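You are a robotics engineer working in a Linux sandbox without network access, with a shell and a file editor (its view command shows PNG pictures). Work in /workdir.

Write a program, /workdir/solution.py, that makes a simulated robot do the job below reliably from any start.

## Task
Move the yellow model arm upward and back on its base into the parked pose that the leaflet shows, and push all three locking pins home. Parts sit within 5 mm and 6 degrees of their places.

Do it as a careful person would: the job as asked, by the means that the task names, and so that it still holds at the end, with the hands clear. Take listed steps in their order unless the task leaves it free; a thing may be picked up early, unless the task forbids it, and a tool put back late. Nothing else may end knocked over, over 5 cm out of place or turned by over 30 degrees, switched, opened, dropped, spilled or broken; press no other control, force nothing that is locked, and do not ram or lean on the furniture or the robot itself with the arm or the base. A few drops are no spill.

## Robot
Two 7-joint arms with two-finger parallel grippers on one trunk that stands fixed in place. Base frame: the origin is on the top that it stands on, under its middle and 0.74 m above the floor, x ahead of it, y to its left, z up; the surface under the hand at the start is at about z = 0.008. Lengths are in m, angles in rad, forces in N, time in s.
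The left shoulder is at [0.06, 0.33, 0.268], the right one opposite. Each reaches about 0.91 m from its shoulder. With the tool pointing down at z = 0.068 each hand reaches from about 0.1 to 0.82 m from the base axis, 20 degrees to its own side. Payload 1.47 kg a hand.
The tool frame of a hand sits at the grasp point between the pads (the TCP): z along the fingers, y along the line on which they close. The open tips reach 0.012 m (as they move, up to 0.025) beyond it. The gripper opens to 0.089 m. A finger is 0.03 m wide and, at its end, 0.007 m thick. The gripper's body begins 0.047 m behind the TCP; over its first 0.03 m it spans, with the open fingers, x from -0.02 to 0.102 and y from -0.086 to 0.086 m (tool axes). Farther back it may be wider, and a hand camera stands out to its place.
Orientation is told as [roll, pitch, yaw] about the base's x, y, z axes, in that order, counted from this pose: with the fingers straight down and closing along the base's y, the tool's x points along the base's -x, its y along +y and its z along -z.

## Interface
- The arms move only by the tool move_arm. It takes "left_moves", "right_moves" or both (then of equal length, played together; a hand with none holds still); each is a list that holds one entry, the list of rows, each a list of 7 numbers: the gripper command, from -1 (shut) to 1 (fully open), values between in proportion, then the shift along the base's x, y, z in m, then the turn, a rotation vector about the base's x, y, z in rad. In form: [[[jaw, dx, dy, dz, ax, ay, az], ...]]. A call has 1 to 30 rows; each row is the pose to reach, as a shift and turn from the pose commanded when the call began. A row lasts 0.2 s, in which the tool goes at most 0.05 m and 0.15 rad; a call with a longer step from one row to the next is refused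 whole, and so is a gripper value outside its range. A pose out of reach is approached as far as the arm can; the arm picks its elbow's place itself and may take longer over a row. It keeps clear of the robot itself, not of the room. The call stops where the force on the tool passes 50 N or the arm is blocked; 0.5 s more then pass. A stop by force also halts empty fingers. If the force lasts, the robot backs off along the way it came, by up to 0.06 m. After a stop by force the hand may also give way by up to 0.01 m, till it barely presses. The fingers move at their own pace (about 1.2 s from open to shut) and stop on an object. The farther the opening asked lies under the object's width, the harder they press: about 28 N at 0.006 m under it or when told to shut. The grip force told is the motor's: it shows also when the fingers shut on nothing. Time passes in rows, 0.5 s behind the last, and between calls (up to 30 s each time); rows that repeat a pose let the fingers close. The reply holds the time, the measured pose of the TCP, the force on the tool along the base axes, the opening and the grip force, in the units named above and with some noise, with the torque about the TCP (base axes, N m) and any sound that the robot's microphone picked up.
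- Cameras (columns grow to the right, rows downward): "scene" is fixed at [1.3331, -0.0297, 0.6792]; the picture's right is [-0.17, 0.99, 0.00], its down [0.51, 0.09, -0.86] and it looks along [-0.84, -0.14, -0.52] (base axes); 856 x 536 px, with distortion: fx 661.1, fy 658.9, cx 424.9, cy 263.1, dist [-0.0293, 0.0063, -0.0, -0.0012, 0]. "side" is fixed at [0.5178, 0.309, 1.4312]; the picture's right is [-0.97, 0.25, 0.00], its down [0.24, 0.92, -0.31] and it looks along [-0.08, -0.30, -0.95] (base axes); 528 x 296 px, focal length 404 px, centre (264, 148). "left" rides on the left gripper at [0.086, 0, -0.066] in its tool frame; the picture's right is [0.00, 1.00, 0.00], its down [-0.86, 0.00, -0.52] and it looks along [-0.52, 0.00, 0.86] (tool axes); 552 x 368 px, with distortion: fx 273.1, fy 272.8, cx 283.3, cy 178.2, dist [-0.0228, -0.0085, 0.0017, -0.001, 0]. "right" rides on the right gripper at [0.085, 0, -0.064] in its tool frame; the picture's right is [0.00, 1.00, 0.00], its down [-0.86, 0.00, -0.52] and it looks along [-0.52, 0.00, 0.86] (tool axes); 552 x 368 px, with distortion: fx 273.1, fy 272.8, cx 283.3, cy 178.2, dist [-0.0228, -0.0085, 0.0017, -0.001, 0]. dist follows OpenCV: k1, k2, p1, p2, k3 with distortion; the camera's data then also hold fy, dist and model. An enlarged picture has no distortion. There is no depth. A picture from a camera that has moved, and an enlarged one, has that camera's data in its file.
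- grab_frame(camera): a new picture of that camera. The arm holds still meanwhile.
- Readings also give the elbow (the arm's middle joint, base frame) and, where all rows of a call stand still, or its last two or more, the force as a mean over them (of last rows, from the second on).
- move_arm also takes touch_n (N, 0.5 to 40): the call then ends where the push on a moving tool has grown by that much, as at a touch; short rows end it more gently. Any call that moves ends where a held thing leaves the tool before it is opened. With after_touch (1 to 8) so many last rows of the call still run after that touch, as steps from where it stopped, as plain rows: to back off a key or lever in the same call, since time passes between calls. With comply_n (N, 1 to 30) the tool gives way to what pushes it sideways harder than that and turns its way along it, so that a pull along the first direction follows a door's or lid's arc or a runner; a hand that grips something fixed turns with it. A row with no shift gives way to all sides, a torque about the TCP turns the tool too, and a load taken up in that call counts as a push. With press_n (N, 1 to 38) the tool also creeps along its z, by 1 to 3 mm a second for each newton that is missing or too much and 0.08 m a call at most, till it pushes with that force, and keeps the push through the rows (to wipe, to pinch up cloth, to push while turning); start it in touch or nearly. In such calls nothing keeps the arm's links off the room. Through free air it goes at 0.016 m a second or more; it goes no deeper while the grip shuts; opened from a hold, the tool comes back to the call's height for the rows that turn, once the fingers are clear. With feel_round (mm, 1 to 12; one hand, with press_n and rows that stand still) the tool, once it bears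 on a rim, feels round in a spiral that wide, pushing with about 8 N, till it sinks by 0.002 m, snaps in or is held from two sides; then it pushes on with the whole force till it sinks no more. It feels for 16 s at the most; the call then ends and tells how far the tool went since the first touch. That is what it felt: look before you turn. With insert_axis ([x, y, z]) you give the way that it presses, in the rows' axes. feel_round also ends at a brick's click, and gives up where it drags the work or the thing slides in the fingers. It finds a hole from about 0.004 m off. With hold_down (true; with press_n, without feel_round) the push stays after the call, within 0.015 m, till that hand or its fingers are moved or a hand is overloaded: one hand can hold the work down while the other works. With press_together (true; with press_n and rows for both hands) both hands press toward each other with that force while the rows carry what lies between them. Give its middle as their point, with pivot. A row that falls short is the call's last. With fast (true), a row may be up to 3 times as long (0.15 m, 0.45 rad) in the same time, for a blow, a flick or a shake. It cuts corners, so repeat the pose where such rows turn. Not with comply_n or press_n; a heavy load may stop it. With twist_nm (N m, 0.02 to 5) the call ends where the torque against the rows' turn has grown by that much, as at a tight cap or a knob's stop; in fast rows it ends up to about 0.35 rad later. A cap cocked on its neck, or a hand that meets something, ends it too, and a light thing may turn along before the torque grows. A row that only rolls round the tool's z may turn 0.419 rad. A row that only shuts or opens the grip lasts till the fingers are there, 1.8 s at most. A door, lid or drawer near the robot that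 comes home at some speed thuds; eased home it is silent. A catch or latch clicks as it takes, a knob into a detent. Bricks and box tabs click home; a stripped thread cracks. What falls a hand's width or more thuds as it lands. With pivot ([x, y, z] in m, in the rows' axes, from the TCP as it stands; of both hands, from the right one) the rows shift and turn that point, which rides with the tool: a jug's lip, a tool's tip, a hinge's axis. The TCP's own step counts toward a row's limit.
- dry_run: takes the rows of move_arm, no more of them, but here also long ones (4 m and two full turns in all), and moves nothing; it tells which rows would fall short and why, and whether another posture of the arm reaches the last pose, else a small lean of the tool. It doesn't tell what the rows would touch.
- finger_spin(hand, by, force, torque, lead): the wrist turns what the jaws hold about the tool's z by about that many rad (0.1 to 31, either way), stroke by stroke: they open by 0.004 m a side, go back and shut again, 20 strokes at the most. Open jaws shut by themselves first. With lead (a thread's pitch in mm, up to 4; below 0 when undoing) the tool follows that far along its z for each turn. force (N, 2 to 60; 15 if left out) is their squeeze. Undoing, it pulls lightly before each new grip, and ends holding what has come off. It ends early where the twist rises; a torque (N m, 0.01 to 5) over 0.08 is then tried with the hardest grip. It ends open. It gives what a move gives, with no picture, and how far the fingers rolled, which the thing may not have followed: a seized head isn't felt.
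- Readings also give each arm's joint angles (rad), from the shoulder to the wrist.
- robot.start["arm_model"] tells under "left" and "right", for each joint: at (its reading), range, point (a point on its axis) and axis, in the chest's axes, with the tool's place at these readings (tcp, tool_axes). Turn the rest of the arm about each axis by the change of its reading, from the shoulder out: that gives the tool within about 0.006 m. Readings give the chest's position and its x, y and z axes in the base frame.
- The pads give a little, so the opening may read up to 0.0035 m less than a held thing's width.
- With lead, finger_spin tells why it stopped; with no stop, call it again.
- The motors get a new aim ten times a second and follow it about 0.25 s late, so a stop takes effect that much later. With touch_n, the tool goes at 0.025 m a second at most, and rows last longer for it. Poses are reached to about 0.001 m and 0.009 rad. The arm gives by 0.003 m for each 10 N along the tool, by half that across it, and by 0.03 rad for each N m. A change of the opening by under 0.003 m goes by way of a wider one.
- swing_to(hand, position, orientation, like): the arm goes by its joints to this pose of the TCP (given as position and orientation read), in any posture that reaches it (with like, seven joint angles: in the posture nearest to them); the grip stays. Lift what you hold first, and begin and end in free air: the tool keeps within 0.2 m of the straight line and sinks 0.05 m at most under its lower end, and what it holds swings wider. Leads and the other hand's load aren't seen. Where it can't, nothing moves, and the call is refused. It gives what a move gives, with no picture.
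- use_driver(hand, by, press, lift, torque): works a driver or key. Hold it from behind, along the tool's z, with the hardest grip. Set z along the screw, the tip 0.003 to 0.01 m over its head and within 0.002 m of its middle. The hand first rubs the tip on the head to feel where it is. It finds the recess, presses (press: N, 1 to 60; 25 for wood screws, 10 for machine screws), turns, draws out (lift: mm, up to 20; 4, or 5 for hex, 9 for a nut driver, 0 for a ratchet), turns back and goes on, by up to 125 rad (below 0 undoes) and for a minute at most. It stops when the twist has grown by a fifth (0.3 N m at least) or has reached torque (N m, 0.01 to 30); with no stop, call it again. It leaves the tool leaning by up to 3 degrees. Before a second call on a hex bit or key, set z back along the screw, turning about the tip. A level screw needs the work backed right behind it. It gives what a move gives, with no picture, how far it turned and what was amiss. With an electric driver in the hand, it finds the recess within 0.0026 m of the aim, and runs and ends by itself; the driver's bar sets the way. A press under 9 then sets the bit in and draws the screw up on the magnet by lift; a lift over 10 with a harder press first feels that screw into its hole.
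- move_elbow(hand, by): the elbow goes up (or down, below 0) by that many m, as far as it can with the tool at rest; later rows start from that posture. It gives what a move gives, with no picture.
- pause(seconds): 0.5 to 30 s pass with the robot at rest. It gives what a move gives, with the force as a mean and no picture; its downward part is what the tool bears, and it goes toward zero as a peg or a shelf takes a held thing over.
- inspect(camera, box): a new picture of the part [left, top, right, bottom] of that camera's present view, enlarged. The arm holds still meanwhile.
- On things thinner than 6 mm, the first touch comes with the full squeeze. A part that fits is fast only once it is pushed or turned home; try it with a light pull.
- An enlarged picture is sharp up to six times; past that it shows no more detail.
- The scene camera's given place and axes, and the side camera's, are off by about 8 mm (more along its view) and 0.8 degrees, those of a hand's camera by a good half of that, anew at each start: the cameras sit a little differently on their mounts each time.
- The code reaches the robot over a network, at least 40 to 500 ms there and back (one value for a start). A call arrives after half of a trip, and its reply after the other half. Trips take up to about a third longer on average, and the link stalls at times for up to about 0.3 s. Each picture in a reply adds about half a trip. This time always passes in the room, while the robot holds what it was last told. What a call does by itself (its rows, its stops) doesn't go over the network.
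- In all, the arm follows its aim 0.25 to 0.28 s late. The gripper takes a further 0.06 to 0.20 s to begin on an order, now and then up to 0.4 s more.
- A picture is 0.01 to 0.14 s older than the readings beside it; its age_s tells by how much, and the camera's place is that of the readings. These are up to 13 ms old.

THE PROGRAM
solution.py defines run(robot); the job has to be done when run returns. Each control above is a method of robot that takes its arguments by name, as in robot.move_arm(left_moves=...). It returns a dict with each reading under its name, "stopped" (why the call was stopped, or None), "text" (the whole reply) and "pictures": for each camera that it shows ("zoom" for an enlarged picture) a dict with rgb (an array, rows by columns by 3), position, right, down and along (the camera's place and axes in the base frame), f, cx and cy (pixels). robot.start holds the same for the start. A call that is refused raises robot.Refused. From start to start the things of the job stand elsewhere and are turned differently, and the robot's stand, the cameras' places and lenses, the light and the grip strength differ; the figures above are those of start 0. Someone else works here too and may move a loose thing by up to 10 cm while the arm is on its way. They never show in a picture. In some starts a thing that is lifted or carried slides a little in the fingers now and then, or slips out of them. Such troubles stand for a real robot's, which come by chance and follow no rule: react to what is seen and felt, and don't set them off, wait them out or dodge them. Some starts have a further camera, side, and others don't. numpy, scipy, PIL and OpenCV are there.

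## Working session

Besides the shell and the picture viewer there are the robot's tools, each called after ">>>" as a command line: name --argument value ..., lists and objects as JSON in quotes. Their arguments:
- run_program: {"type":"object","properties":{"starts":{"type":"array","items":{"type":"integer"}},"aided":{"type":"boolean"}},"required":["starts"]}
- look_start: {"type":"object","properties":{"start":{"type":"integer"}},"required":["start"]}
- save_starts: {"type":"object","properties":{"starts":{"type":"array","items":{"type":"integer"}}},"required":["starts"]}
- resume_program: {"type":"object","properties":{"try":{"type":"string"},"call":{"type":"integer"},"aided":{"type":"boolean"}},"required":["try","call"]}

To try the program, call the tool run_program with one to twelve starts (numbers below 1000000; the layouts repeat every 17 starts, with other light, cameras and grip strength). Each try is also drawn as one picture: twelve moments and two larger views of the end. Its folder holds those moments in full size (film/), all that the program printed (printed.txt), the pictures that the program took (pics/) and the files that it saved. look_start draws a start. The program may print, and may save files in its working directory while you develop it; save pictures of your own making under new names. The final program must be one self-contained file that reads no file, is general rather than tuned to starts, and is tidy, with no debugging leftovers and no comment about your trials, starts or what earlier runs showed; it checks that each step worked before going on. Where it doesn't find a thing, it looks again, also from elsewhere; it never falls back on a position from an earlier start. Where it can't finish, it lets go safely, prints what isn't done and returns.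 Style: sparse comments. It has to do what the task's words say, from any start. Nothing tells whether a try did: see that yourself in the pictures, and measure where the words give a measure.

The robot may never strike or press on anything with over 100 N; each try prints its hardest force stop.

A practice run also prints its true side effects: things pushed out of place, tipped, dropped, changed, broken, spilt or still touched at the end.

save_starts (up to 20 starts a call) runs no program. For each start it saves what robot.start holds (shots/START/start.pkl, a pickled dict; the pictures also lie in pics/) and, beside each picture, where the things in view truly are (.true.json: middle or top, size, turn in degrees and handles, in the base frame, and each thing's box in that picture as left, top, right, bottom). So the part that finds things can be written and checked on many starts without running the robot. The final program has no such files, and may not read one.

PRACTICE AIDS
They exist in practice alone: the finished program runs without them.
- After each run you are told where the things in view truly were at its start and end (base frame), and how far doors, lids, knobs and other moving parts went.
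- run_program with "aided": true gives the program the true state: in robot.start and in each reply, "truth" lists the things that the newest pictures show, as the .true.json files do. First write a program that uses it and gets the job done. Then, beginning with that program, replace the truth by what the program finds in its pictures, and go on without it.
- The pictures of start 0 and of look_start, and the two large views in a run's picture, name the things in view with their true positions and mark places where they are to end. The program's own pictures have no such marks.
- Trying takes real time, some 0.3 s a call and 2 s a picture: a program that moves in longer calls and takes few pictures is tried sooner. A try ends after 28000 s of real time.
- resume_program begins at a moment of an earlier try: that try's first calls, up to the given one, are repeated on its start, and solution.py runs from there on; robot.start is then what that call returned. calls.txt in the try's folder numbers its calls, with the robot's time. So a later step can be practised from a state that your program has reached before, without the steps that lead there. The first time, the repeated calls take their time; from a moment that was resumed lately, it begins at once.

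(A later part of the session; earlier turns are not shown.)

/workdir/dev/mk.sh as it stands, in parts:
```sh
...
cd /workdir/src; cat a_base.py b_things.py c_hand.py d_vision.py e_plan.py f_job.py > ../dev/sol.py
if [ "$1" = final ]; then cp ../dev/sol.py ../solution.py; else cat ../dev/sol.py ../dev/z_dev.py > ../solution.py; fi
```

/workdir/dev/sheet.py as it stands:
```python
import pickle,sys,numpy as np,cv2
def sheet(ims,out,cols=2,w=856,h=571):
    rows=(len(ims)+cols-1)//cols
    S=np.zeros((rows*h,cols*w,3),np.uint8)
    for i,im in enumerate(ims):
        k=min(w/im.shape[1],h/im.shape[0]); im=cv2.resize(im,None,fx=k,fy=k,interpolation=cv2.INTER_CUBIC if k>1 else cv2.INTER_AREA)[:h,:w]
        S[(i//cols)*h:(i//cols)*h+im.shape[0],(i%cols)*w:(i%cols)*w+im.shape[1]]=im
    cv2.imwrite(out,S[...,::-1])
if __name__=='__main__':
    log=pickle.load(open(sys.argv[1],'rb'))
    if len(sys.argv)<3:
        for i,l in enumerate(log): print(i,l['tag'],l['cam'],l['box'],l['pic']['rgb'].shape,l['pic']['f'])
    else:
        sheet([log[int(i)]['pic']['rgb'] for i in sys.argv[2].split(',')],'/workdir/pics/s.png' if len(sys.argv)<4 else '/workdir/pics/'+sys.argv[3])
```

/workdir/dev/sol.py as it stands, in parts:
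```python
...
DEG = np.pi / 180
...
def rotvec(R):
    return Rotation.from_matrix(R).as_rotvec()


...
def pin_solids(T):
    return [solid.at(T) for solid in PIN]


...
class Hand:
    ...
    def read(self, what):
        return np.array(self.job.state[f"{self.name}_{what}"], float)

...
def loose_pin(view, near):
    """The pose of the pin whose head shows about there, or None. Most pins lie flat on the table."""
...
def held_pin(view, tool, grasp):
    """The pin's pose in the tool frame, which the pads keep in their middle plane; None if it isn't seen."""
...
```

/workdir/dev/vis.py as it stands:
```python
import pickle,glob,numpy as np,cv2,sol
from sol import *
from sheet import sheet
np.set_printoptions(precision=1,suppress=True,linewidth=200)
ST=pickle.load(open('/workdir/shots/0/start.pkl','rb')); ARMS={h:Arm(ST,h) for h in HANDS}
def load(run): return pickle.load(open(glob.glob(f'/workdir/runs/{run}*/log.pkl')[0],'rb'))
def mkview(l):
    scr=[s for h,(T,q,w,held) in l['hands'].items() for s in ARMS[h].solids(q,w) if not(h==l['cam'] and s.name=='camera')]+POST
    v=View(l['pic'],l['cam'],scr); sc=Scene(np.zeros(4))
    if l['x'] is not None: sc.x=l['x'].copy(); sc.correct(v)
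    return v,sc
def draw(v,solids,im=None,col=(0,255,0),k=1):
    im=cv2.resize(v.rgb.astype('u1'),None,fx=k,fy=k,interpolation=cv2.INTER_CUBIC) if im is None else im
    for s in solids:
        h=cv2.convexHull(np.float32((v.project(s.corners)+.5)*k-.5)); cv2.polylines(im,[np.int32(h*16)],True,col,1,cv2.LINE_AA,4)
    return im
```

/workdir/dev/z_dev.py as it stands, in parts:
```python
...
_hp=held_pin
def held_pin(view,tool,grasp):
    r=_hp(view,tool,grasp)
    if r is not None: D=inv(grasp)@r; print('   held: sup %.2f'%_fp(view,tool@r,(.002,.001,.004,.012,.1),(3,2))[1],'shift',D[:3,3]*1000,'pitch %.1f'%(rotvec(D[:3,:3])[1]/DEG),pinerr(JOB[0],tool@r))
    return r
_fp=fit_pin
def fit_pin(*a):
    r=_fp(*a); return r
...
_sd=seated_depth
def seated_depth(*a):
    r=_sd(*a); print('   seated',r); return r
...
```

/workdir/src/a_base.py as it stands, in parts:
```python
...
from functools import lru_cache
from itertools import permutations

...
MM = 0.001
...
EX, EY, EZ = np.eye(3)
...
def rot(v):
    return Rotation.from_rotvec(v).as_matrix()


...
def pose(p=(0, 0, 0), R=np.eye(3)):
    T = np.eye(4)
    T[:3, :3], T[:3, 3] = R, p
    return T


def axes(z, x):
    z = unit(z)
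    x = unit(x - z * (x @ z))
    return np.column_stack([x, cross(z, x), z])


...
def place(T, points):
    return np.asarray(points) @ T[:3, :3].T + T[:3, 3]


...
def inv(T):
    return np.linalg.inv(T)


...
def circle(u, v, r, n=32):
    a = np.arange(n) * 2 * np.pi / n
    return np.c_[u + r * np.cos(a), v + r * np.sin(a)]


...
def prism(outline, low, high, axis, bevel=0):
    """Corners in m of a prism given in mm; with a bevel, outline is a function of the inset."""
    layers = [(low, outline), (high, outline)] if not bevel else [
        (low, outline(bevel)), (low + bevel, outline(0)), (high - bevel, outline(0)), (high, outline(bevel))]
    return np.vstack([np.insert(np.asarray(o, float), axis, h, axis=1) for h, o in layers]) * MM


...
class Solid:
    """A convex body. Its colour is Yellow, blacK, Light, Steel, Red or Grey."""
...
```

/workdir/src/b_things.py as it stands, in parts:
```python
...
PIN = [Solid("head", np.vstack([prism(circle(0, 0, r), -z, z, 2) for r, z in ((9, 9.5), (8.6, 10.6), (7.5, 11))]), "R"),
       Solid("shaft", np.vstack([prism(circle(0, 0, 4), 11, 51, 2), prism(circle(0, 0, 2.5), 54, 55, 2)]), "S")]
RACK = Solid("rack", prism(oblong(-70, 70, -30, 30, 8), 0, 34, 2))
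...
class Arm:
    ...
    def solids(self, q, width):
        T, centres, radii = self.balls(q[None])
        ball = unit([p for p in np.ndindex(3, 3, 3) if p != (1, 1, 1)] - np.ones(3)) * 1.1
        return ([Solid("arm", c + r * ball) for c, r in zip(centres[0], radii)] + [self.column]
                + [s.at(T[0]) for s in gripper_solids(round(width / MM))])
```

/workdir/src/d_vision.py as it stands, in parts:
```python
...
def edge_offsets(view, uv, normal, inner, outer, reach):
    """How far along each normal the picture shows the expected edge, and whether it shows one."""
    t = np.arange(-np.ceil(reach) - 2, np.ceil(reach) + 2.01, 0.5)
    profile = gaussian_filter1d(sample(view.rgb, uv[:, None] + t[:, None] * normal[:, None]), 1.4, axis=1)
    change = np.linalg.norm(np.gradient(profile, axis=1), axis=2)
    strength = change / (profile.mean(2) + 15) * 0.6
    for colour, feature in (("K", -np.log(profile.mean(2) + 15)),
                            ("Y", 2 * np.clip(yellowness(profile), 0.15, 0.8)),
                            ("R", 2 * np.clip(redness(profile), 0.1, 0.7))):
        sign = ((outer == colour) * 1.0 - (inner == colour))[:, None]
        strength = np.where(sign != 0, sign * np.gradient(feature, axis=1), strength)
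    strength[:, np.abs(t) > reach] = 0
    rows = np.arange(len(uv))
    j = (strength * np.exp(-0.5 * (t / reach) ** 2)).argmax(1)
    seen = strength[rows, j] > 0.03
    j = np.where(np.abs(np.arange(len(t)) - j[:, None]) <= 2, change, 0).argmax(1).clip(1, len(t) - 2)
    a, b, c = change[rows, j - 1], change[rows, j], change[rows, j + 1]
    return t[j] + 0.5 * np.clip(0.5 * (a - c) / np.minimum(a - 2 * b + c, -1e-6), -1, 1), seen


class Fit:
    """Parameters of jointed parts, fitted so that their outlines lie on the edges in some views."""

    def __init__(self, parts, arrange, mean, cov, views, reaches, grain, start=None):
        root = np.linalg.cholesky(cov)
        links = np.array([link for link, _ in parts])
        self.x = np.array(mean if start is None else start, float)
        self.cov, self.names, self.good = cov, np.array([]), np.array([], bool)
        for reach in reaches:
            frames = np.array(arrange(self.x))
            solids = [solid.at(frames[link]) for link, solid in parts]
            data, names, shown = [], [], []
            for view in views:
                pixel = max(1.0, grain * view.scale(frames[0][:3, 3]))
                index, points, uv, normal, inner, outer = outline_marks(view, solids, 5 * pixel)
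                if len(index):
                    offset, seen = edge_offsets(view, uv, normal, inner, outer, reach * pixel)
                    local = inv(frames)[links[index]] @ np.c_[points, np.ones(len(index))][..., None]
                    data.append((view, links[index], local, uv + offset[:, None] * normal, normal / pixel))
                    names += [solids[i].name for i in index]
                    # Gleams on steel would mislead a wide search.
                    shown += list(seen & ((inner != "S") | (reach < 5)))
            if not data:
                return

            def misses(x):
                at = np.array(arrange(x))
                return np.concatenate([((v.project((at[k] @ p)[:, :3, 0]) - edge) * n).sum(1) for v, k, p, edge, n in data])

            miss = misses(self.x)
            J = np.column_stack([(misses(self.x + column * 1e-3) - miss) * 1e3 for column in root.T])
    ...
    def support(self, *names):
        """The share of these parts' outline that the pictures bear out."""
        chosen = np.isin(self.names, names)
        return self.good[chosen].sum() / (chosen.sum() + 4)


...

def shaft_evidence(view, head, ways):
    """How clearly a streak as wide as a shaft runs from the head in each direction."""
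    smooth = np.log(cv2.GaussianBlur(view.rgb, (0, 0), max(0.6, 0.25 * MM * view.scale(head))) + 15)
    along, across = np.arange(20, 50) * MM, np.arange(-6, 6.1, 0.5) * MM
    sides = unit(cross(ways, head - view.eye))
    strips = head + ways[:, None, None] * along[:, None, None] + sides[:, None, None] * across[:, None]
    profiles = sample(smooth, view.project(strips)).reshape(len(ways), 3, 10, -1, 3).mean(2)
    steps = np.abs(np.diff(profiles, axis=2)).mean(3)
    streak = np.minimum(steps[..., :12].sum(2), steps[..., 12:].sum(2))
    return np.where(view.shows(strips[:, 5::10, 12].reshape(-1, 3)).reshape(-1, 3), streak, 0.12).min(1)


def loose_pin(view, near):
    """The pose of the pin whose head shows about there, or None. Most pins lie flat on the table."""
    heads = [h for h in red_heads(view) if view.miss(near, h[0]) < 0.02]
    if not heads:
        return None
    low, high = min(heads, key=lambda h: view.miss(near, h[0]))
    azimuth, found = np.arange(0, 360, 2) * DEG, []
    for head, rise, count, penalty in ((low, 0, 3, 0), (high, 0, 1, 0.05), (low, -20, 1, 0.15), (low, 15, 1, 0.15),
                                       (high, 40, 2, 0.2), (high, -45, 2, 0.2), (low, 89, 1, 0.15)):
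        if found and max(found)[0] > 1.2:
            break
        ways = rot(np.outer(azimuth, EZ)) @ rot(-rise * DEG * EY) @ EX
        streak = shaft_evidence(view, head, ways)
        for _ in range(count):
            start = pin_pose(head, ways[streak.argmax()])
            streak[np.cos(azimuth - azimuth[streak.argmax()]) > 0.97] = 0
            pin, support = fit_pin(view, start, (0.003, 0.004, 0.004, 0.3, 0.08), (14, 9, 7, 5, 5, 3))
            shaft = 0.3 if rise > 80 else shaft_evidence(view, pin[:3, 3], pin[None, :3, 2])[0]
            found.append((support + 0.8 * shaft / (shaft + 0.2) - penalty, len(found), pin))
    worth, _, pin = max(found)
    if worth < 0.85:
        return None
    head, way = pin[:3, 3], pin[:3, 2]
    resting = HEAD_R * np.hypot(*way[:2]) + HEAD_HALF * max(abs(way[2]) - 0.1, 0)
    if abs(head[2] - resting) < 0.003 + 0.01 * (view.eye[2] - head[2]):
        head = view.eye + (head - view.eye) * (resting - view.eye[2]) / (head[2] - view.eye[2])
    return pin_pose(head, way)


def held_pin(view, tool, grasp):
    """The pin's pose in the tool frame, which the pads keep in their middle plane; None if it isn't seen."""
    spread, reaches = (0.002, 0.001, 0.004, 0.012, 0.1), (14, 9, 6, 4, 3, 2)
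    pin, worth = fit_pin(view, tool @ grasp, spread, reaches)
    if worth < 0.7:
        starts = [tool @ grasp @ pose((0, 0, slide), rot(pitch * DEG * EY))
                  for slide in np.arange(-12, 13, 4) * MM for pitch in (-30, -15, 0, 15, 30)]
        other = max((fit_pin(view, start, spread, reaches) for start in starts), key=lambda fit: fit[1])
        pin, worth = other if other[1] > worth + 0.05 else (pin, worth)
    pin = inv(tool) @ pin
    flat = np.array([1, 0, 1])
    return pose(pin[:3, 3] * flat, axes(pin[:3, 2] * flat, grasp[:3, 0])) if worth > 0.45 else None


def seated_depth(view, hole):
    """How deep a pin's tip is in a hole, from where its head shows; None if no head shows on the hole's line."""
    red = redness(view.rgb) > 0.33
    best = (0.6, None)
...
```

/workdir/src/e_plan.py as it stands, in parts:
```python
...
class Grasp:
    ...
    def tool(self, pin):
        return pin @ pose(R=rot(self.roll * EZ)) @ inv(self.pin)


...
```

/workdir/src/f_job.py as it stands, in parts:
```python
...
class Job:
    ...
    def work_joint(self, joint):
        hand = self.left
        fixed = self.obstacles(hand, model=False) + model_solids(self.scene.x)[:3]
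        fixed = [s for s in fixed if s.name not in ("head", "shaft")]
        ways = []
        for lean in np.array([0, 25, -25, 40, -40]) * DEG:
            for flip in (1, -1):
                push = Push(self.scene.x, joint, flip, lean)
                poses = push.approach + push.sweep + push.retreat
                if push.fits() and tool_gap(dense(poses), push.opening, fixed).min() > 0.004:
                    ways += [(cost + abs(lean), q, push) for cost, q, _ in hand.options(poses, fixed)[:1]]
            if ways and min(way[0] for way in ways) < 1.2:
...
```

```bash
cd /workdir; for r in runs/014_*; do echo $r; sed -n '18,$p' $r/printed.txt | cut -c1-170; done
```

```text
runs/014_start2
[79 124s cpu0.1] measure_pin left  [-145.3  166.8    9.1] h163 r0 err [ 0.5 -0.1  0. ] tilt 90.0/90 yaw -0.3
[80 124s cpu0.1] measure_pin left  [-235.2  -15.7    9.1] h-153 r1 err [0.  0.3 0.4] tilt 89.0/90 yaw -0.3
[81 124s cpu0.4] measure_pin left  None
[81 124s cpu0.9] scan left  pins 2 rack [-239.7   49.2]
[86 128s cpu0.1] measure_pin left  [-229.8  143.3    9.1] h164 r-0 err [-0.2  1.  -0.2] tilt 89.5/90 yaw -0.1
[86 128s cpu0.3] scan left  pins 3 rack [-240.    49.8]
[86 128s cpu0.4] plan_insertion 0  cost 0.91 tilt 20 roll 0 open 0.032 psi 90
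[86 128s cpu1.2] plan_insertion 0  None
[86 128s cpu0.4] plan_insertion 0  cost 1.68 tilt 20 roll 0 open 0.032 psi 120
[92 137s cpu0.1] measure_pin left  [-146.1  167.2    9.1] h163 r-0 err [ 0.1  0.7 -0.2] tilt 89.6/90 yaw -0.1
[92 137s cpu0.3] scan left  pins 3 rack [-240.8   49.1]
   guarded 5 ok short 0.4 F [ 0.1  0.7 -0.4]
   guarded 5 ok short 0.7 F [-0.9 -0.5  0. ]
[98 146s cpu0.4] pick left  True w 0.0178
   held: sup 0.81 shift [-0.6  0.   2.4] pitch -0.4 err [-0.1 -0.1 -2. ] tilt 0.1/0 yaw -16.6
   guarded 5 ok short 0.6 F [ 0.2 -0.2 -0.2]
[104 160s cpu0.1] insert 0  depth 29.2
   guarded 6 STOP short 12.1 F [-0.4  0.   0.6]
[108 170s cpu0.0] push_home 0  
[113 174s cpu0.2] scan left  pins 2 rack [-239.8   49.4]
[113 174s cpu0.5] plan_insertion 1  None
[113 174s cpu0.3] plan_insertion 1  cost 0.90 tilt 20 roll 0 open 0.032 psi 300
[119 182s cpu0.1] measure_pin left  [-229.8  143.1    9.1] h164 r-3 err [-0.3  0.8 -1. ] tilt 87.3/90 yaw -0.0
[119 182s cpu0.3] scan left  pins 2 rack [-239.8   50. ]
   guarded 5 ok short 0.9 F [ 0.  -0.1 -0.8]
   guarded 5 ok short 0.3 F [ 1.   0.4 -0.3]
[125 191s cpu0.4] pick left  True w 0.0174
   # 126 stopped in row 10 (left hand): the held thing left the tool; the commanded pose is now the measured one []
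the left hand was stopped: stopped in row 10 (left hand): the held thing left the tool; the commanded pose is now the measured one
[131 198s cpu0.5] measure_pin left  None
[131 198s cpu0.7] scan left  pins 1 rack [-239.9   49.5]
[136 202s cpu0.1] measure_pin left  [-230.6  135.1    9.1] h177 r-3 err [-0.4  0.  -0. ] tilt 87.4/85 yaw -1.6
[136 202s cpu0.3] scan left  pins 2 rack [-240.    49.5]
[136 202s cpu0.5] plan_insertion 1  None
[136 202s cpu0.4] plan_insertion 1  cost 0.82 tilt 20 roll 0 open 0.032 psi 300
[142 210s cpu0.1] measure_pin left  [-231.3  135.3    9.1] h177 r-5 err [-1.   0.5 -0.9] tilt 85.2/85 yaw -1.1
[142 210s cpu0.3] scan left  pins 2 rack [-239.5   49.9]
   guarded 5 ok short 0.2 F [-0.5 -0.2  0.2]
   guarded 5 ok short 0.8 F [ 0.3  0.7 -0.1]
[148 219s cpu0.3] pick left  True w 0.0179
   held: sup 0.55 shift [-0.1  0.   1.6] pitch 2.1 err [-2.4 -2.4 -0.3] tilt 88.7/89 yaw 1.4
   guarded 5 ok short 0.2 F [-0.4 -0.7 -0.1]
[154 235s cpu1.2] insert 1  depth 28.3
   guarded 6 STOP short 11.1 F [0.5 1.2 0.2]
[158 245s cpu0.0] push_home 1  
[162 250s cpu0.2] scan left  pins 1 rack [-239.9   49.9]
[162 250s cpu1.0] plan_insertion 2  cost 1.53 tilt 10 roll 0 open 0.032 psi 270
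[169 260s cpu0.1] measure_pin left  [-235.   -15.7    9.1] h-153 r-1 err [ 0.1  0.  -0.3] tilt 89.3/90 yaw 0.1
[169 260s cpu0.3] scan left  pins 1 rack [-239.6   49.7]
   guarded 5 ok short 0.2 F [ 0.1  0.  -0.3]
   guarded 5 ok short 0.8 F [-0.1  0.5  0.9]
[175 268s cpu0.3] pick left  True w 0.018
[178 275s cpu1.1] insert 2 FAIL 
the pin does not sit in the fingers as it should
   guarded 3 STOP short 1.3 F [-0.8  0.1  0.1]
[182 287s cpu0.0] lay_down left  
[188 294s cpu0.1] measure_pin left  [-180.6  159.7    9.1] h-90 r-1 err [ 0.1 -0.1 -0.2] tilt 89.4/90 yaw -0.1
[188 294s cpu0.3] scan left  pins 1 rack [-239.7   49.3]
[188 294s cpu0.1] plan_insertion 2  cost 0.60 tilt 20 roll 0 open 0.032 psi 240
[195 304s cpu0.1] measure_pin left  [-180.7  158.7    9.1] h-90 r-1 err [-0.7 -0.7 -0.2] tilt 89.5/90 yaw -0.3
[195 304s cpu0.2] scan left  pins 1 rack [-240.2   50.3]
   guarded 5 ok short 0.7 F [-0.3  0.1 -0.6]
   guarded 5 ok short 0.9 F [ 0.6 -0.7  0.2]
[201 312s cpu0.3] pick left  True w 0.0181
   held: sup 0.63 shift [0.3 0.  2.2] pitch -0.7 err [-2.  -1.9  0.1] tilt 89.4/91 yaw 0.9
   guarded 5 ok short 0.7 F [-0.1  0.7 -0.3]
[207 328s cpu1.2] insert 2  depth 28.8
   guarded 6 STOP short 11.1 F [0.7 1.8 0.6]
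[211 338s cpu0.0] push_home 2  
[219 349s cpu0.3] measure_joints  [   0.1   18.4 -148.3   36. ] [-0.0, 18.3, -148.3, 34.4] [ 325.  -113.2   -0.1]
   seated 0.04500000000000003
   seated 0.04400000000000003
   seated 0.04500000000000003
[222 349s cpu0.5] check_result  
done {0, 1, 2}
runs/014_start5
[81 126s cpu0.1] measure_pin left  [-343.5  173.9    9.6] h132 r0 err [0.4 1.2 0. ] tilt 89.9/90 yaw 0.3
[82 126s cpu0.1] measure_pin left  [-166.9  104.2    9.6] h77 r0 err [0.5 0.7 0.1] tilt 89.7/90 yaw 0.2
[83 126s cpu0.5] measure_pin left  None
[83 126s cpu0.9] scan left  pins 2 rack [-252.   -57.1]
[90 130s cpu0.1] measure_pin left  [-194.8 -120.7    9.6] h70 r-1 err [ 0.1  1.  -0.2] tilt 89.5/90 yaw -0.1
[90 130s cpu0.3] scan left  pins 3 rack [-251.8  -57.3]
[90 130s cpu0.1] plan_insertion 0  None
[90 130s cpu0.3] plan_insertion 0  cost 1.59 tilt 20 roll 0 open 0.032 psi 30
[90 130s cpu0.5] plan_insertion 0  cost 1.16 tilt 20 roll 0 open 0.032 psi 90
[96 137s cpu0.1] measure_pin left  [-166.8  103.8    9.6] h77 r-1 err [ 0.3  0.4 -0.3] tilt 89.2/90 yaw 0.4
[96 137s cpu0.3] scan left  pins 3 rack [-251.8  -57.3]
   guarded 5 ok short 1.2 F [-0.3 -0.5  1.1]
   guarded 5 ok short 1.1 F [-0.9  0.4 -0.1]
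[102 145s cpu0.3] pick left  True w 0.0182
   held: sup 0.78 shift [0.3 0.  1.1] pitch 0.0 err [-0.2 -0.  -1.7] tilt 0.1/0 yaw 27.4
   guarded 5 ok short 1.1 F [-0.3  0.   0.9]
[108 159s cpu0.1] insert 0  depth 26.6
   guarded 6 STOP short 12.6 F [-0.4  0.   1. ]
[112 168s cpu0.0] push_home 0  
[116 172s cpu0.2] scan left  pins 2 rack [-252.   -57.3]
[116 172s cpu0.3] plan_insertion 1  cost 1.74 tilt 20 roll 0 open 0.032 psi 240
[116 172s cpu0.0] plan_insertion 1  None
[122 178s cpu0.1] measure_pin left  [-343.5  172.9    9.6] h132 r-1 err [-0.3  0.5 -0.2] tilt 89.4/90 yaw 0.4
[122 178s cpu0.3] scan left  pins 2 rack [-252.   -57.3]
   guarded 5 ok short 0.9 F [-0.5 -0.4 -0.7]
   guarded 5 ok short 0.7 F [-0.3 -0.1 -0.5]
[128 186s cpu0.4] pick left  True w 0.0176
   held: sup 0.69 shift [1.5 0.  2.6] pitch 0.3 err [-2.2 -1.8 -0.9] tilt 90.0/90 yaw -0.3
   guarded 5 ok short 0.9 F [-0.6  1.  -1. ]
[135 202s cpu1.3] insert 1  depth 29.9
   guarded 6 STOP short 10.9 F [0.4 1.5 0.3]
[139 212s cpu0.0] push_home 1  
[144 219s cpu0.2] scan left  pins 1 rack [-251.8  -57.3]
[144 219s cpu0.0] plan_insertion 2  None
[148 226s cpu0.5] shift_pin 2 FAIL 
no hand gets at a loose pin
[153 232s cpu0.2] scan left  pins 1 rack [-252.  -57.]
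[153 232s cpu0.0] plan_insertion 2  None
[157 240s cpu0.4] shift_pin 2 FAIL 
no hand gets at a loose pin
[162 246s cpu0.2] scan left  pins 1 rack [-252.3  -57.3]
[162 246s cpu0.0] plan_insertion 2  None
[166 253s cpu0.4] shift_pin 2 FAIL 
no hand gets at a loose pin
[171 260s cpu0.2] scan left  pins 1 rack [-252.  -57.]
[171 260s cpu0.0] plan_insertion 2  None
[171 260s cpu2.8] plan_insertion 2  cost 2.07 tilt 0 roll 0 open 0.032 psi 330
[171 260s cpu0.0] calibrate left  
[179 273s cpu0.1] measure_pin left  [-194.  -121.1    9.6] h70 r-1 err [ 0.3  0.1 -0.2] tilt 89.5/90 yaw -0.3
[179 273s cpu0.3] scan left  pins 1 rack [-251.9  -57.5]
   guarded 5 ok short 0.6 F [ 0.2 -0.3 -0.4]
   guarded 5 ok short 0.8 F [-0.6 -0.1 -1.5]
[185 281s cpu0.6] pick left  True w 0.0181
   guarded 3 STOP short 2.3 F [-0.2  0.1  0. ]
[189 292s cpu0.0] lay_down left  
[189 292s cpu3.6] shift_pin 2  
[194 297s cpu0.1] measure_pin left  [-260.6   61.     9.6] h1 r-0 err [ 0.9  1.4 -0. ] tilt 89.9/90 yaw -0.2
[194 297s cpu0.3] scan left  pins 1 rack [-252.2  -57. ]
[194 297s cpu2.8] plan_insertion 2  cost 2.07 tilt 0 roll 0 open 0.032 psi 330
[203 309s cpu0.1] measure_pin left  [-260.2   60.5    9.6] h1 r0 err [0.8 0.7 0.1] tilt 89.7/90 yaw -0.2
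[203 309s cpu0.3] scan left  pins 1 rack [-252.4  -57.2]
   guarded 5 ok short 0.1 F [-1.  -0.3 -0.3]
   guarded 5 ok short 0.3 F [ 0.6 -0.2  0. ]
[209 317s cpu0.3] pick left  True w 0.0176
   held: sup 0.70 shift [-3.7  0.  -3.6] pitch 16.4 err [ 3.9  2.7 -0.4] tilt 86.3/89 yaw 16.2
   guarded 5 STOP short 30.1 F [ 0.   0.6 -0.9]
   held: sup 0.71 shift [0.1 0.  0.8] pitch -1.1 err [3.7 1.4 0.2] tilt 90.0/92 yaw 6.0
   guarded 5 STOP short 29.9 F [ 0.2  0.6 -0.3]
   held: sup 0.76 shift [-0.5  0.  -0.9] pitch 0.3 err [ 3.5  2.7 -0.1] tilt 89.8/92 yaw 6.1
   guarded 5 STOP short 29.3 F [ 0.2  0.2 -0.1]
   held: sup 0.57 shift [-1.4  0.  -2.7] pitch 4.1 err [5.6 4.6 0.4] tilt 89.5/93 yaw 8.7
[224 340s cpu4.2] insert 2 FAIL 
the pin has slid too far in the fingers
   guarded 3 STOP short 1.0 F [-0.6  0.1  0.8]
[229 361s cpu0.0] lay_down left  
[237 368s cpu0.1] measure_pin left  [-201.1   74.3    9.6] h89 r-0 err [ 0.3  1.5 -0.1] tilt 89.7/90 yaw -0.6
[237 368s cpu0.3] scan left  pins 1 rack [-252.  -57.]
[237 368s cpu0.8] plan_insertion 2  cost 1.52 tilt 20 roll 0 open 0.032 psi 240
[243 375s cpu0.1] measure_pin left  [-200.8   74.     9.6] h90 r-0 err [ 0.2  1.  -0.1] tilt 89.8/90 yaw -0.3
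[243 375s cpu0.3] scan left  pins 1 rack [-252.  -57.]
   guarded 5 ok short 0.8 F [-0.6  0.   0. ]
   guarded 5 ok short 1.0 F [0.3 0.3 0.1]
[249 383s cpu0.3] pick left  True w 0.0176
   held: sup 0.67 shift [0.4 0.  1.6] pitch -0.5 err [-2.1 -1.3 -0.7] tilt 89.6/90 yaw 0.2
   guarded 5 ok short 0.6 F [ 0.3 -0.4  0. ]
[256 401s cpu1.3] insert 2  depth 27.8
   guarded 6 STOP short 10.8 F [1.1 0.6 0.3]
[260 411s cpu0.0] push_home 2  
[268 422s cpu0.3] measure_joints  [   0.    18.4 -148.2   34. ] [0.1, 18.3, -148.3, 34.2] [ 396.2 -183.8   -0.6]
   seated 0.04500000000000003
   seated 0.04400000000000003
   seated 0.04500000000000003
[271 422s cpu0.5] check_result  
done {0, 1, 2}
```

```bash
cd /workdir/dev; cat > t5.py <<'EOF'
from vis import *
import sys
ims=[]
for run in sys.argv[1:]:
  L=load(run)
  for i,l in enumerate(L):
    if l['tag']=='measure_held':
        v,sc=mkview(l); T,q,w,held=l['hands']['left']; h=held_pin(v,T,held)
        print(run,i,l['n'],'tilt %.0f'%(np.arcsin(held[2,2])/DEG),None if h is None else rotvec(held[:3,:3].T@h[:3,:3])/DEG)
        im=draw(v,pin_solids(T@(held if h is None else h)),k=2,col=(0,255,0) if h is not None else (255,0,255)); ims.append(im[:,332:772])
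sheet(ims[:10],'../pics/s.png',5,380,636)
EOF
python3 t5.py 014_start2 014_start5
```

```text
014_start2 23 100 tilt 20 [ 0.  -0.4  0. ]
014_start2 34 150 tilt 20 [0.  2.1 0. ]
014_start2 38 177 tilt 10 [0.  7.8 0. ]
014_start2 43 203 tilt 20 [ 0.  -0.7  0. ]
014_start5 25 104 tilt 20 [ 0. -0.  0.]
014_start5 29 131 tilt 20 [0.  0.3 0. ]
014_start5 40 211 tilt 0 [0.  2.7 0. ]
014_start5 41 215 tilt 16 [ 0.  -1.1  0. ]
014_start5 42 219 tilt 15 [0.  0.3 0. ]
014_start5 43 223 tilt 16 [0.  5.1 0. ]
014_start5 48 252 tilt 20 [ 0.  -0.5  0. ]
```

View /workdir/pics/s.png

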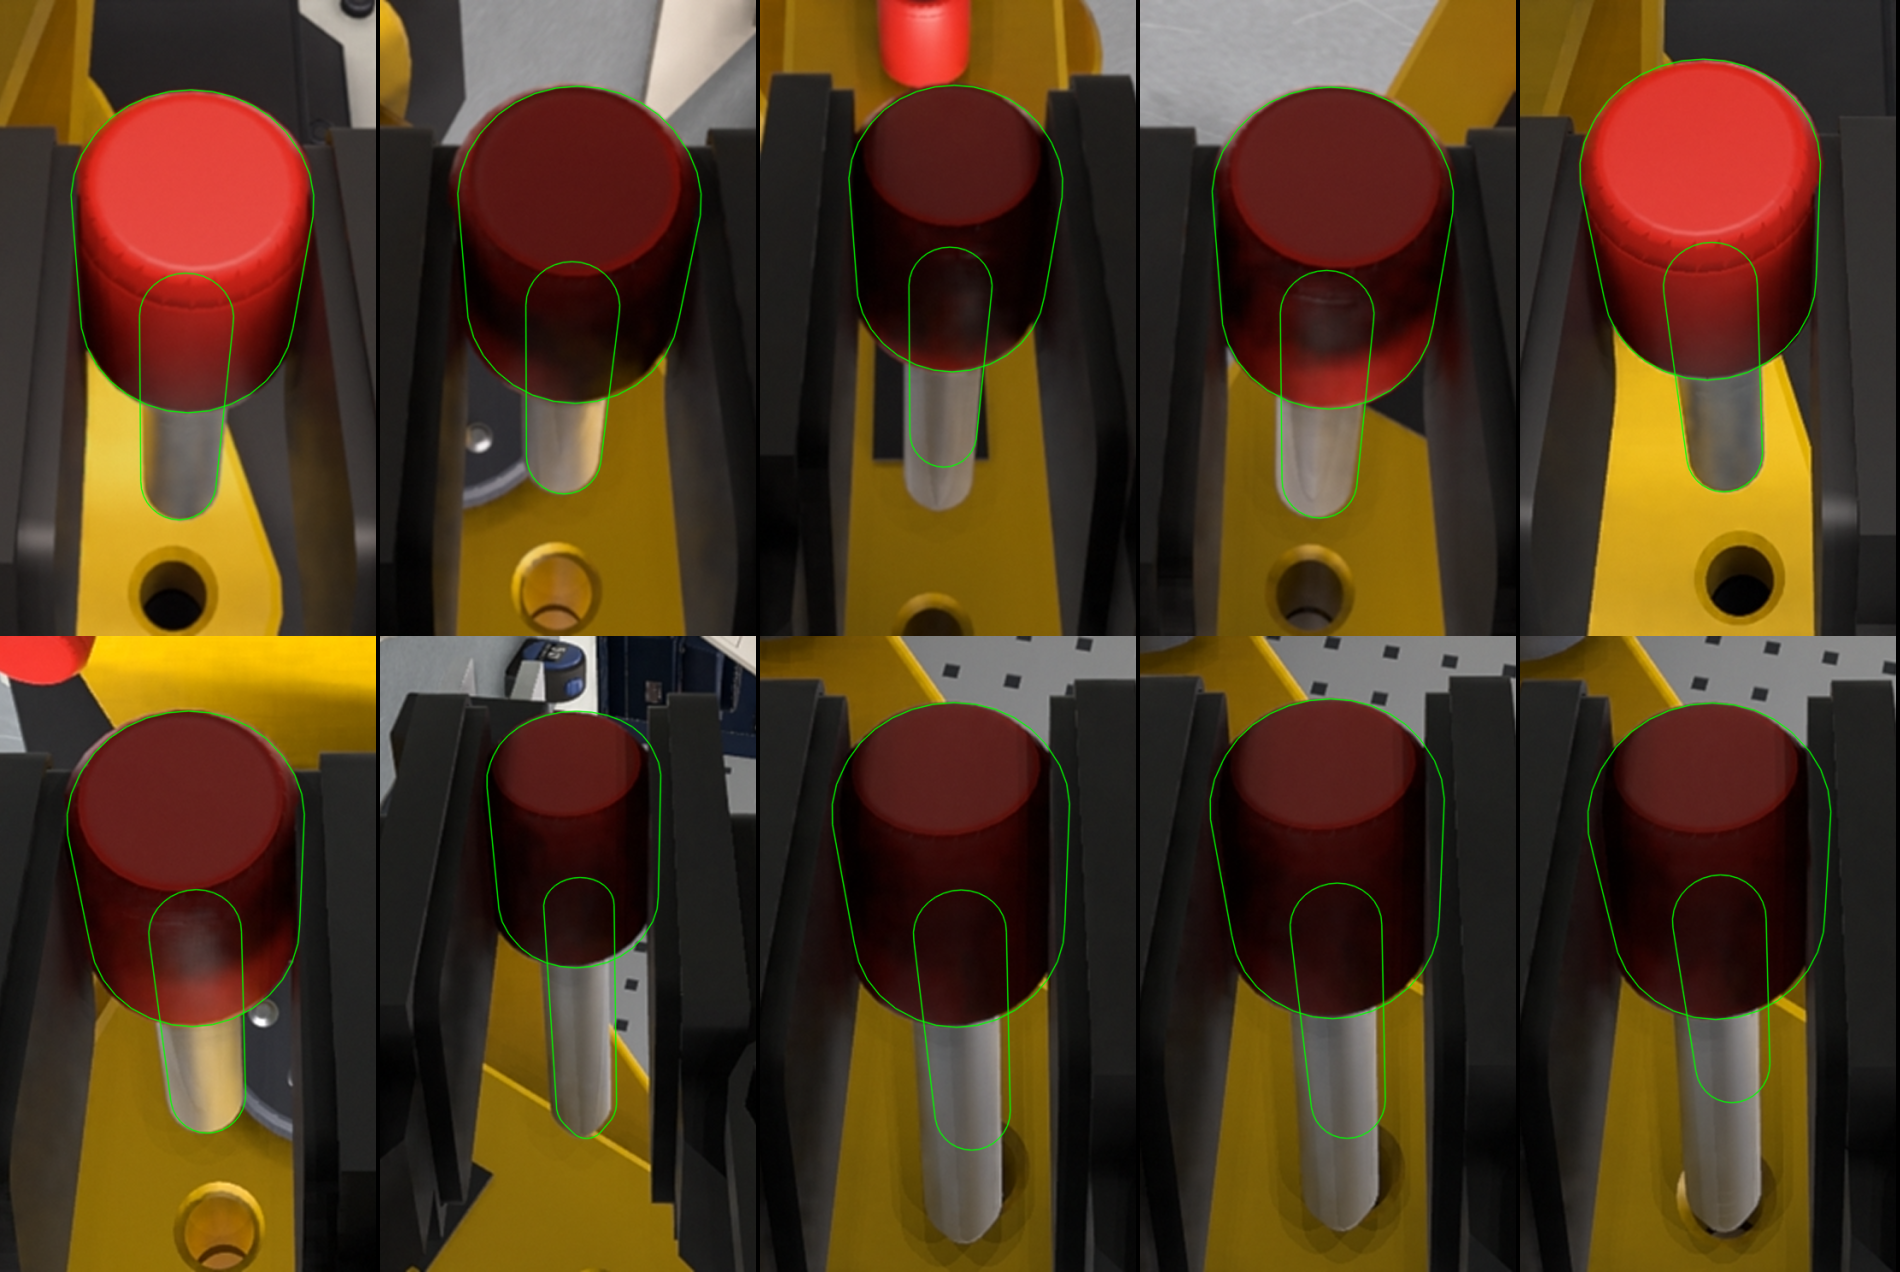

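View /workdir/runs/014_start5/film.png

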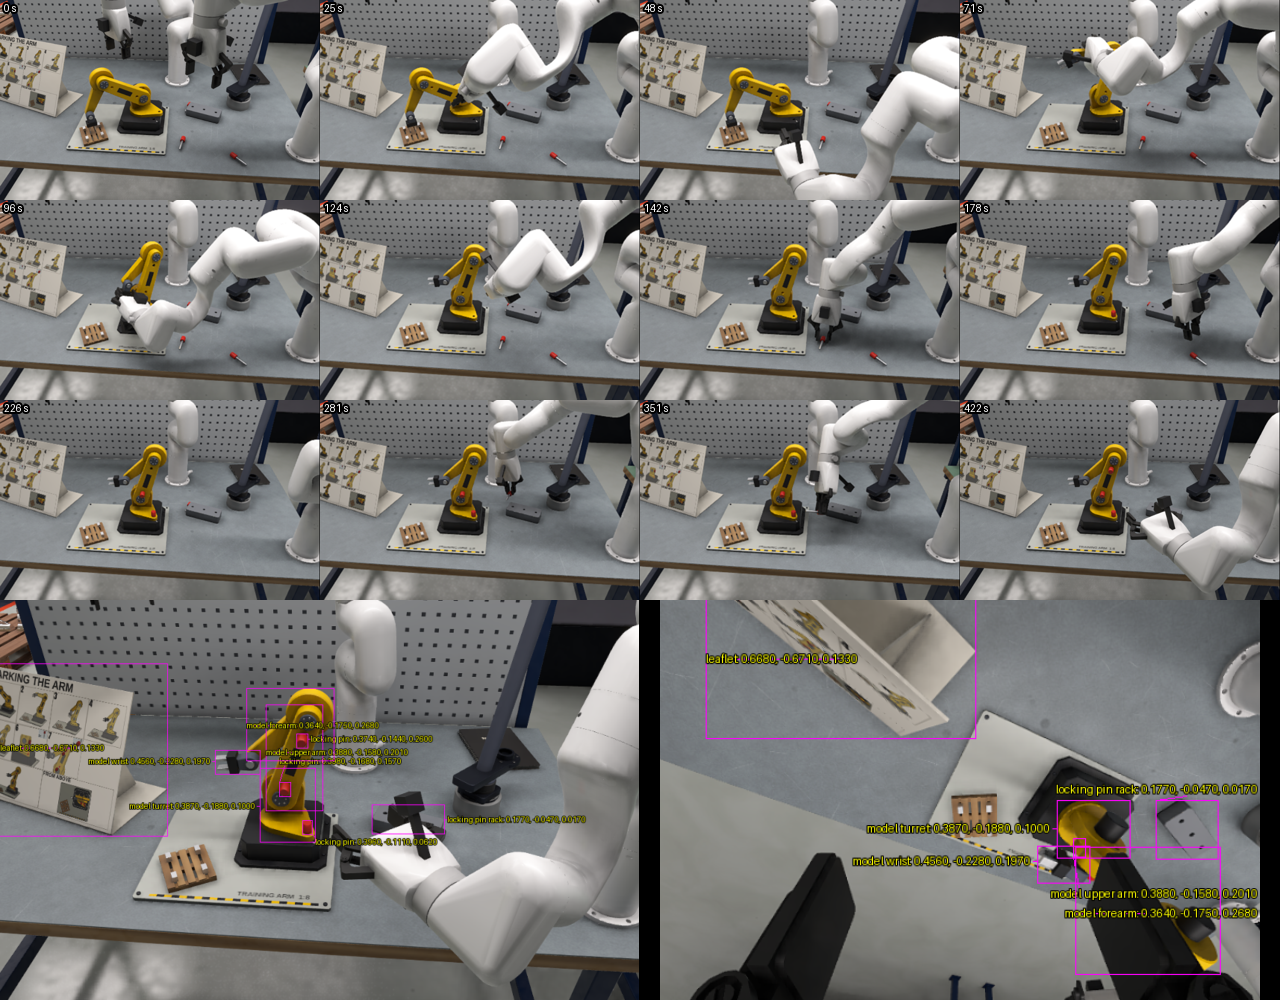

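```bash
cd /workdir; python3 - <<'EOF'
p='src/b_things.py'; s=open(p).read()
s=s.replace('''       Solid("shaft", np.vstack([prism(circle(0, 0, 4), 11, 51, 2), prism(circle(0, 0, 2.5), 54, 55, 2)]), "S")]''',
'''       Solid("shaft", prism(circle(0, 0, 4), 11, 48, 2), "S"),
       Solid("tip", np.vstack([prism(circle(0, 0, 4), 47.9, 50, 2), prism(circle(0, 0, 2.3), 54.5, 55, 2)]), "S")]''')
open(p,'w').write(s)
p='src/d_vision.py'; s=open(p).read()
s=s.replace('''    """Parameters of jointed parts, fitted so that their outlines lie on the edges in some views."""

    def __init__(self, parts, arrange, mean, cov, views, reaches, grain, start=None):''','''    """Parameters of jointed parts, fitted so that their outlines lie on the edges in some views.

    The parts named as shiny count only once the search is narrow, as their gleams would mislead it.
    """

    def __init__(self, parts, arrange, mean, cov, views, reaches, grain, start=None, shiny=()):''')
s=s.replace('''                    # Gleams on steel would mislead a wide search.
                    shown += list(seen & ((inner != "S") | (reach < 5)))
''','''                    shown += [found and (reach < 5 or solids[i].name not in shiny) for found, i in zip(seen, index)]
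''')
s=s.replace('''        sign = ((outer == colour) * 1.0 - (inner == colour))[:, None]
        strength = np.where(sign != 0, sign * np.gradient(feature, axis=1), strength)
''','''        sign = ((outer == colour) * 1.0 - (inner == colour))[:, None]
        strength = np.where(sign != 0, sign * np.gradient(feature, axis=1) + 0.4 * (colour == "R") * plain, strength)
''').replace("    strength = change / (profile.mean(2) + 15) * 0.6\n","    strength = plain = change / (profile.mean(2) + 15) * 0.6\n")
a=s.index("def fit_pin("); b=s.index("def shaft_evidence(")
s=s[:a]+'''def fit_pin(view, start, spread, reaches, shiny=()):
    """The pin pose near the start that fits the view, and the fit. Spread: x, y, z, roll, pitch."""
    def nudged(x):
        return start @ pose(x[:3], rot(np.r_[x[3:], 0]))

    fit = Fit([(0, s) for s in PIN], lambda x: [nudged(x)], np.zeros(5), np.diag(np.square(spread)),
              [view], reaches, 0.22 * MM, shiny=shiny)
    return nudged(fit.x), fit


'''+s[b:]
s=s.replace('''            pin, support = fit_pin(view, start, (0.003, 0.004, 0.004, 0.3, 0.08), (14, 9, 7, 5, 5, 3))
''','''            pin, fit = fit_pin(view, start, (0.003, 0.004, 0.004, 0.3, 0.08), (12, 8, 6, 5, 5, 3), ("shaft", "tip"))
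''').replace("found.append((support + 0.8","found.append((fit.support(\"head\") + 0.8")
a=s.index("def held_pin("); b=s.index("def seated_depth(")
s=s[:a]+'''def held_pin(view, tool, grasp):
    """The pin's pose in the tool frame, which the pads keep in their middle plane; None if it isn't seen."""
    found = []
    for slides, pitches in (((0,), range(-8, 9, 4)), ((-8, -4, 0, 4, 8), range(-32, 33, 4))):
        for slide, pitch in product(slides, pitches):
            start = tool @ grasp @ pose((slide * MM, 0, 0), rot(pitch * DEG * EY))
            pin, fit = fit_pin(view, start, (0.002, 0.0007, 0.002, 0.012, 0.05), (12, 8, 5, 3, 2))
            worth = (2 * fit.support("head") + fit.support("shaft") + 2 * fit.support("tip")) / 5
            found.append((worth - 0.001 * abs(pitch), len(found), pin))
        if max(found)[0] > 0.6:
            break
    worth, _, pin = max(found)
    pin, flat = inv(tool) @ pin, np.array([1, 0, 1])
    return pose(pin[:3, 3] * flat, axes(pin[:3, 2] * flat, grasp[:3, 0])) if worth > 0.4 else None


'''+s[b:]
open(p,'w').write(s)
p='src/a_base.py'; s=open(p).read(); s=s.replace("import permutations","import permutations, product"); open(p,'w').write(s)
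p='src/f_job.py'; s=open(p).read(); s=s.replace('''if s.name not in ("head", "shaft")]''','''if s.name not in ("head", "shaft", "tip")]'''); open(p,'w').write(s)
p='dev/z_dev.py'; s=open(p).read()
s=s.replace("print('   held: sup %.2f'%_fp(view,tool@r,(.002,.001,.004,.012,.1),(3,2))[1],","f=_fp(view,tool@r,(.002,.001,.002,.012,.05),(3,2))[1]; print('   held: sup',[round(float(f.support(n)),2) for n in('head','shaft','tip')],")
open(p,'w').write(s)
EOF
dev/mk.sh; cd dev; cat >> vis.py <<'EOF'
def pinerr(l,P):
    c=place(P,.022*EZ); T=[t for t in l['truth'] or [] if t['name']=='locking pin']
    if not T: return ''
    t=min(T,key=lambda t:np.linalg.norm(t['centre']-c)); return f"err {(c-t['centre'])*1000} tilt {np.arccos(abs(P[2,2]))/DEG:.1f}/{t['tilt']} yaw {(np.arctan2(P[1,2],P[0,2])/DEG-90-t['yaw']+90)%180-90:.1f}"
def sups(v,P): f=fit_pin(v,P,(.002,.001,.002,.012,.05),(3,2))[1]; return [round(float(f.support(n)),2) for n in('head','shaft','tip')]
EOF
cat > t5.py <<'EOF'
from vis import *
import sys,time
ims=[]
for run in sys.argv[1:]:
  L=load(run)
  for i,l in enumerate(L):
    if l['tag']=='measure_held':
        v,sc=mkview(l); T,q,w,held=l['hands']['left']; t=time.time(); h=held_pin(v,T,held)
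        print(run,i,l['n'],'%.1fs'%(time.time()-t),'tilt %.0f'%(np.arcsin(held[2,2])/DEG),None if h is None else f"{(inv(held)@h)[:3,3]*1000} {rotvec(held[:3,:3].T@h[:3,:3])[1]/DEG:.1f} {sups(v,T@h)} {pinerr(l,T@h)}")
        im=draw(v,pin_solids(T@(held if h is None else h)),k=2,col=(0,255,0) if h is not None else (255,0,255)); ims.append(im[:,332:772])
sheet(ims[:12],'../pics/s.png',6,300,500)
EOF
python3 t5.py 014_start2 014_start5
```

```text
014_start2 23 100 0.1s tilt 20 [-0.7  0.   2.2] -0.8 [0.87, 0.79, 0.67] err [ 0.1  0.  -1.9] tilt 0.5/0 yaw -2.6
014_start2 34 150 0.1s tilt 20 [-0.2  0.   1.4] 1.7 [0.7, 0.68, 0.67] err [-2.3 -2.2 -0.1] tilt 89.0/89 yaw 1.1
014_start2 38 177 0.1s tilt 10 [0.4 0.  1.9] 0.7 [0.51, 0.8, 0.69] err [-0.9 -1.8 -0.1] tilt 89.2/89 yaw 0.2
014_start2 43 203 0.1s tilt 20 [-0.   0.   1.6] -0.9 [0.63, 0.74, 0.64] err [-1.6 -1.6  0.5] tilt 89.2/91 yaw 0.9
014_start5 25 104 0.1s tilt 20 [0.5 0.  1.3] -0.7 [0.81, 0.71, 0.67] err [-0.1 -0.  -2. ] tilt 0.6/0 yaw -5.4
014_start5 29 131 0.1s tilt 20 [0.9 0.  1.1] 0.0 [0.69, 0.78, 0.67] err [-1.1 -0.9 -0.2] tilt 89.8/90 yaw -0.2
014_start5 40 211 0.1s tilt 0 [1.1 0.  0.8] 2.7 [0.59, 0.82, 0.67] err [-0.  -0.8 -0.4] tilt 89.0/89 yaw 2.7
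014_start5 41 215 2.0s tilt 16 [-0.7  0.   0.5] -10.7 [0.34, 0.86, 0.69] err [1.1 5.  1.1] tilt 88.0/92 yaw -3.5
014_start5 42 219 2.0s tilt 15 [-1.1  0.  -0.8] -9.7 [0.38, 0.83, 0.69] err [0.6 6.  0.8] tilt 88.2/92 yaw -3.7
014_start5 43 223 2.0s tilt 16 [-0.3  0.   0.2] -10.0 [0.34, 0.83, 0.69] err [0.7 5.8 1.3] tilt 87.6/93 yaw -5.1
014_start5 48 252 0.1s tilt 20 [0.2 0.  1.4] -0.9 [0.69, 0.71, 0.69] err [-1.9 -1.2 -0.5] tilt 89.2/90 yaw 0.3
```

View /workdir/pics/s.png

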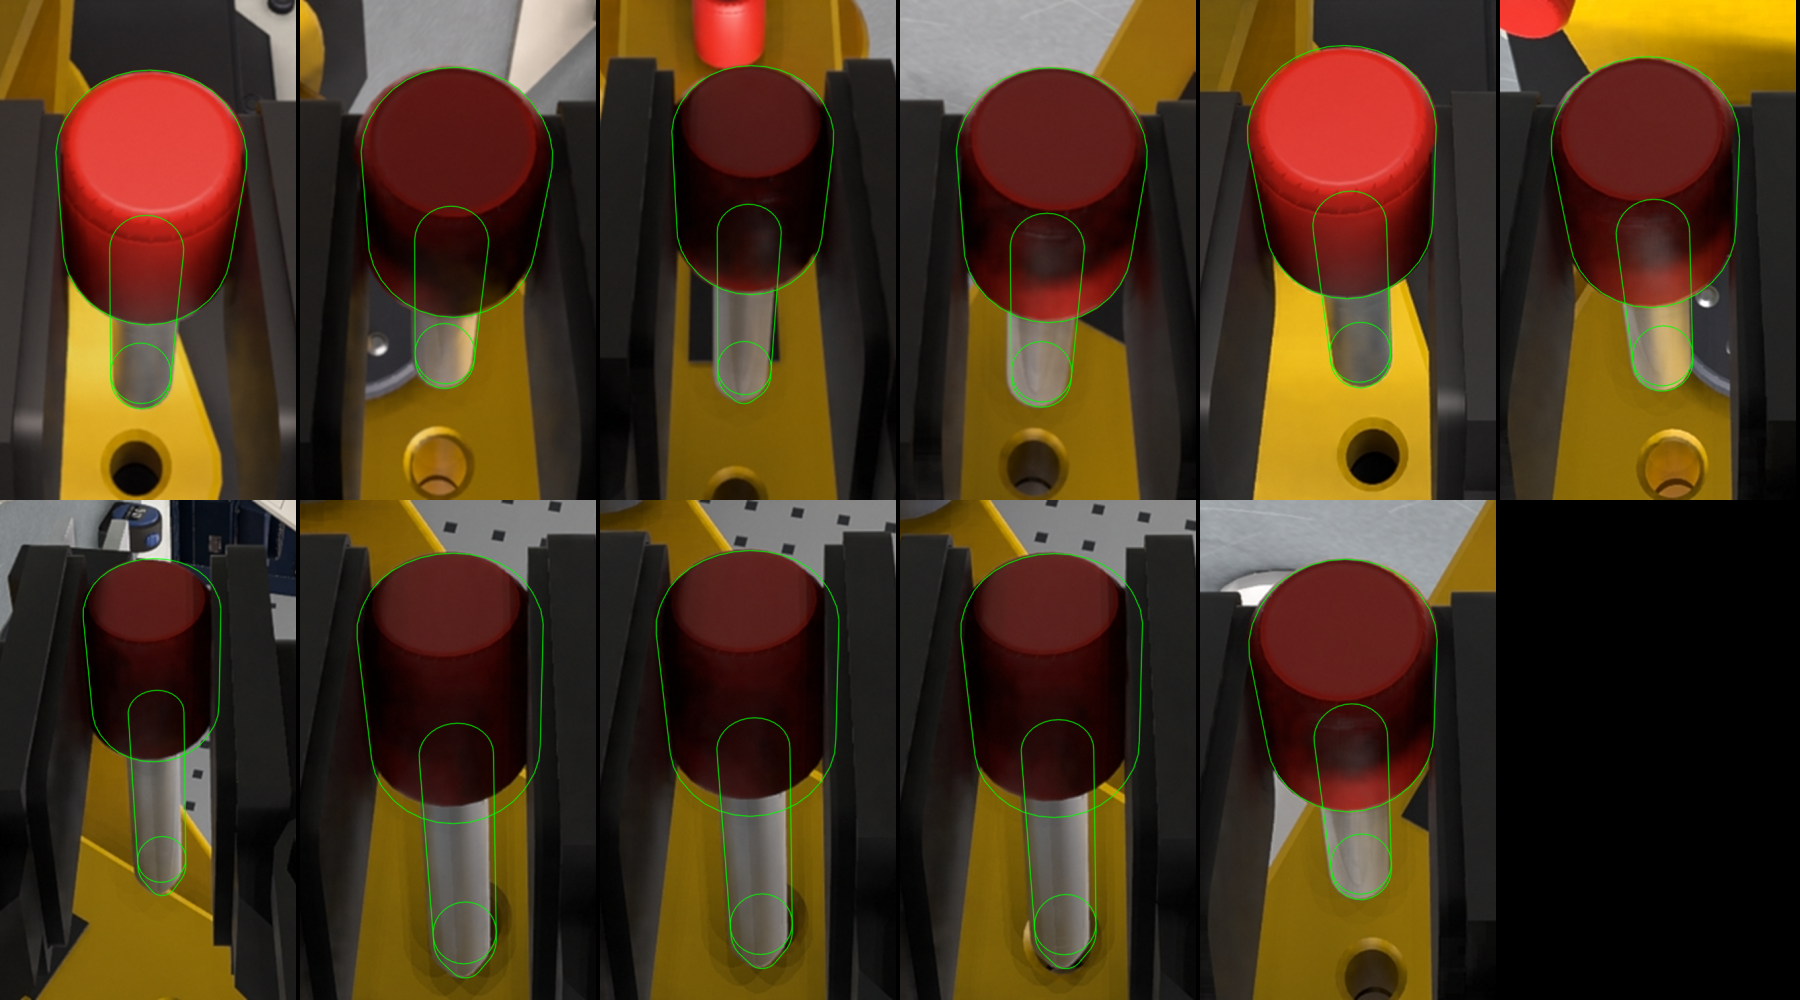

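```bash
cd /workdir/dev; cat > t3.py <<'EOF'
from vis import *
import sys,time
ims=[]; n=0
for run in sys.argv[1:]:
  L=load(run)
  for i,l in enumerate(L):
    if l['tag']=='scan': wide=l
    if l['tag']=='measure_pin':
        v,sc=mkview(l); t=time.time(); P=loose_pin(v,l['points'][0]); n+=1
        e=1 if P is None else min(np.linalg.norm(place(P,.022*EZ)-t['centre']) for t in l['truth'] if 'pin' in t['name'])
        if e>.003:
            print(run,i,l['n'],None if P is None else pinerr(l,P))
            ims+=[wide['pic']['rgb'],draw(v,[] if P is None else pin_solids(P))]
print(n)
if ims: sheet(ims[:12],'../pics/s.png',4,460,307)
EOF
python3 t3.py 012_start0 013_start0 014_start2 014_start5
```

```text
014_start2 17 81 None
014_start2 28 131 None
014_start5 18 83 None
48
```

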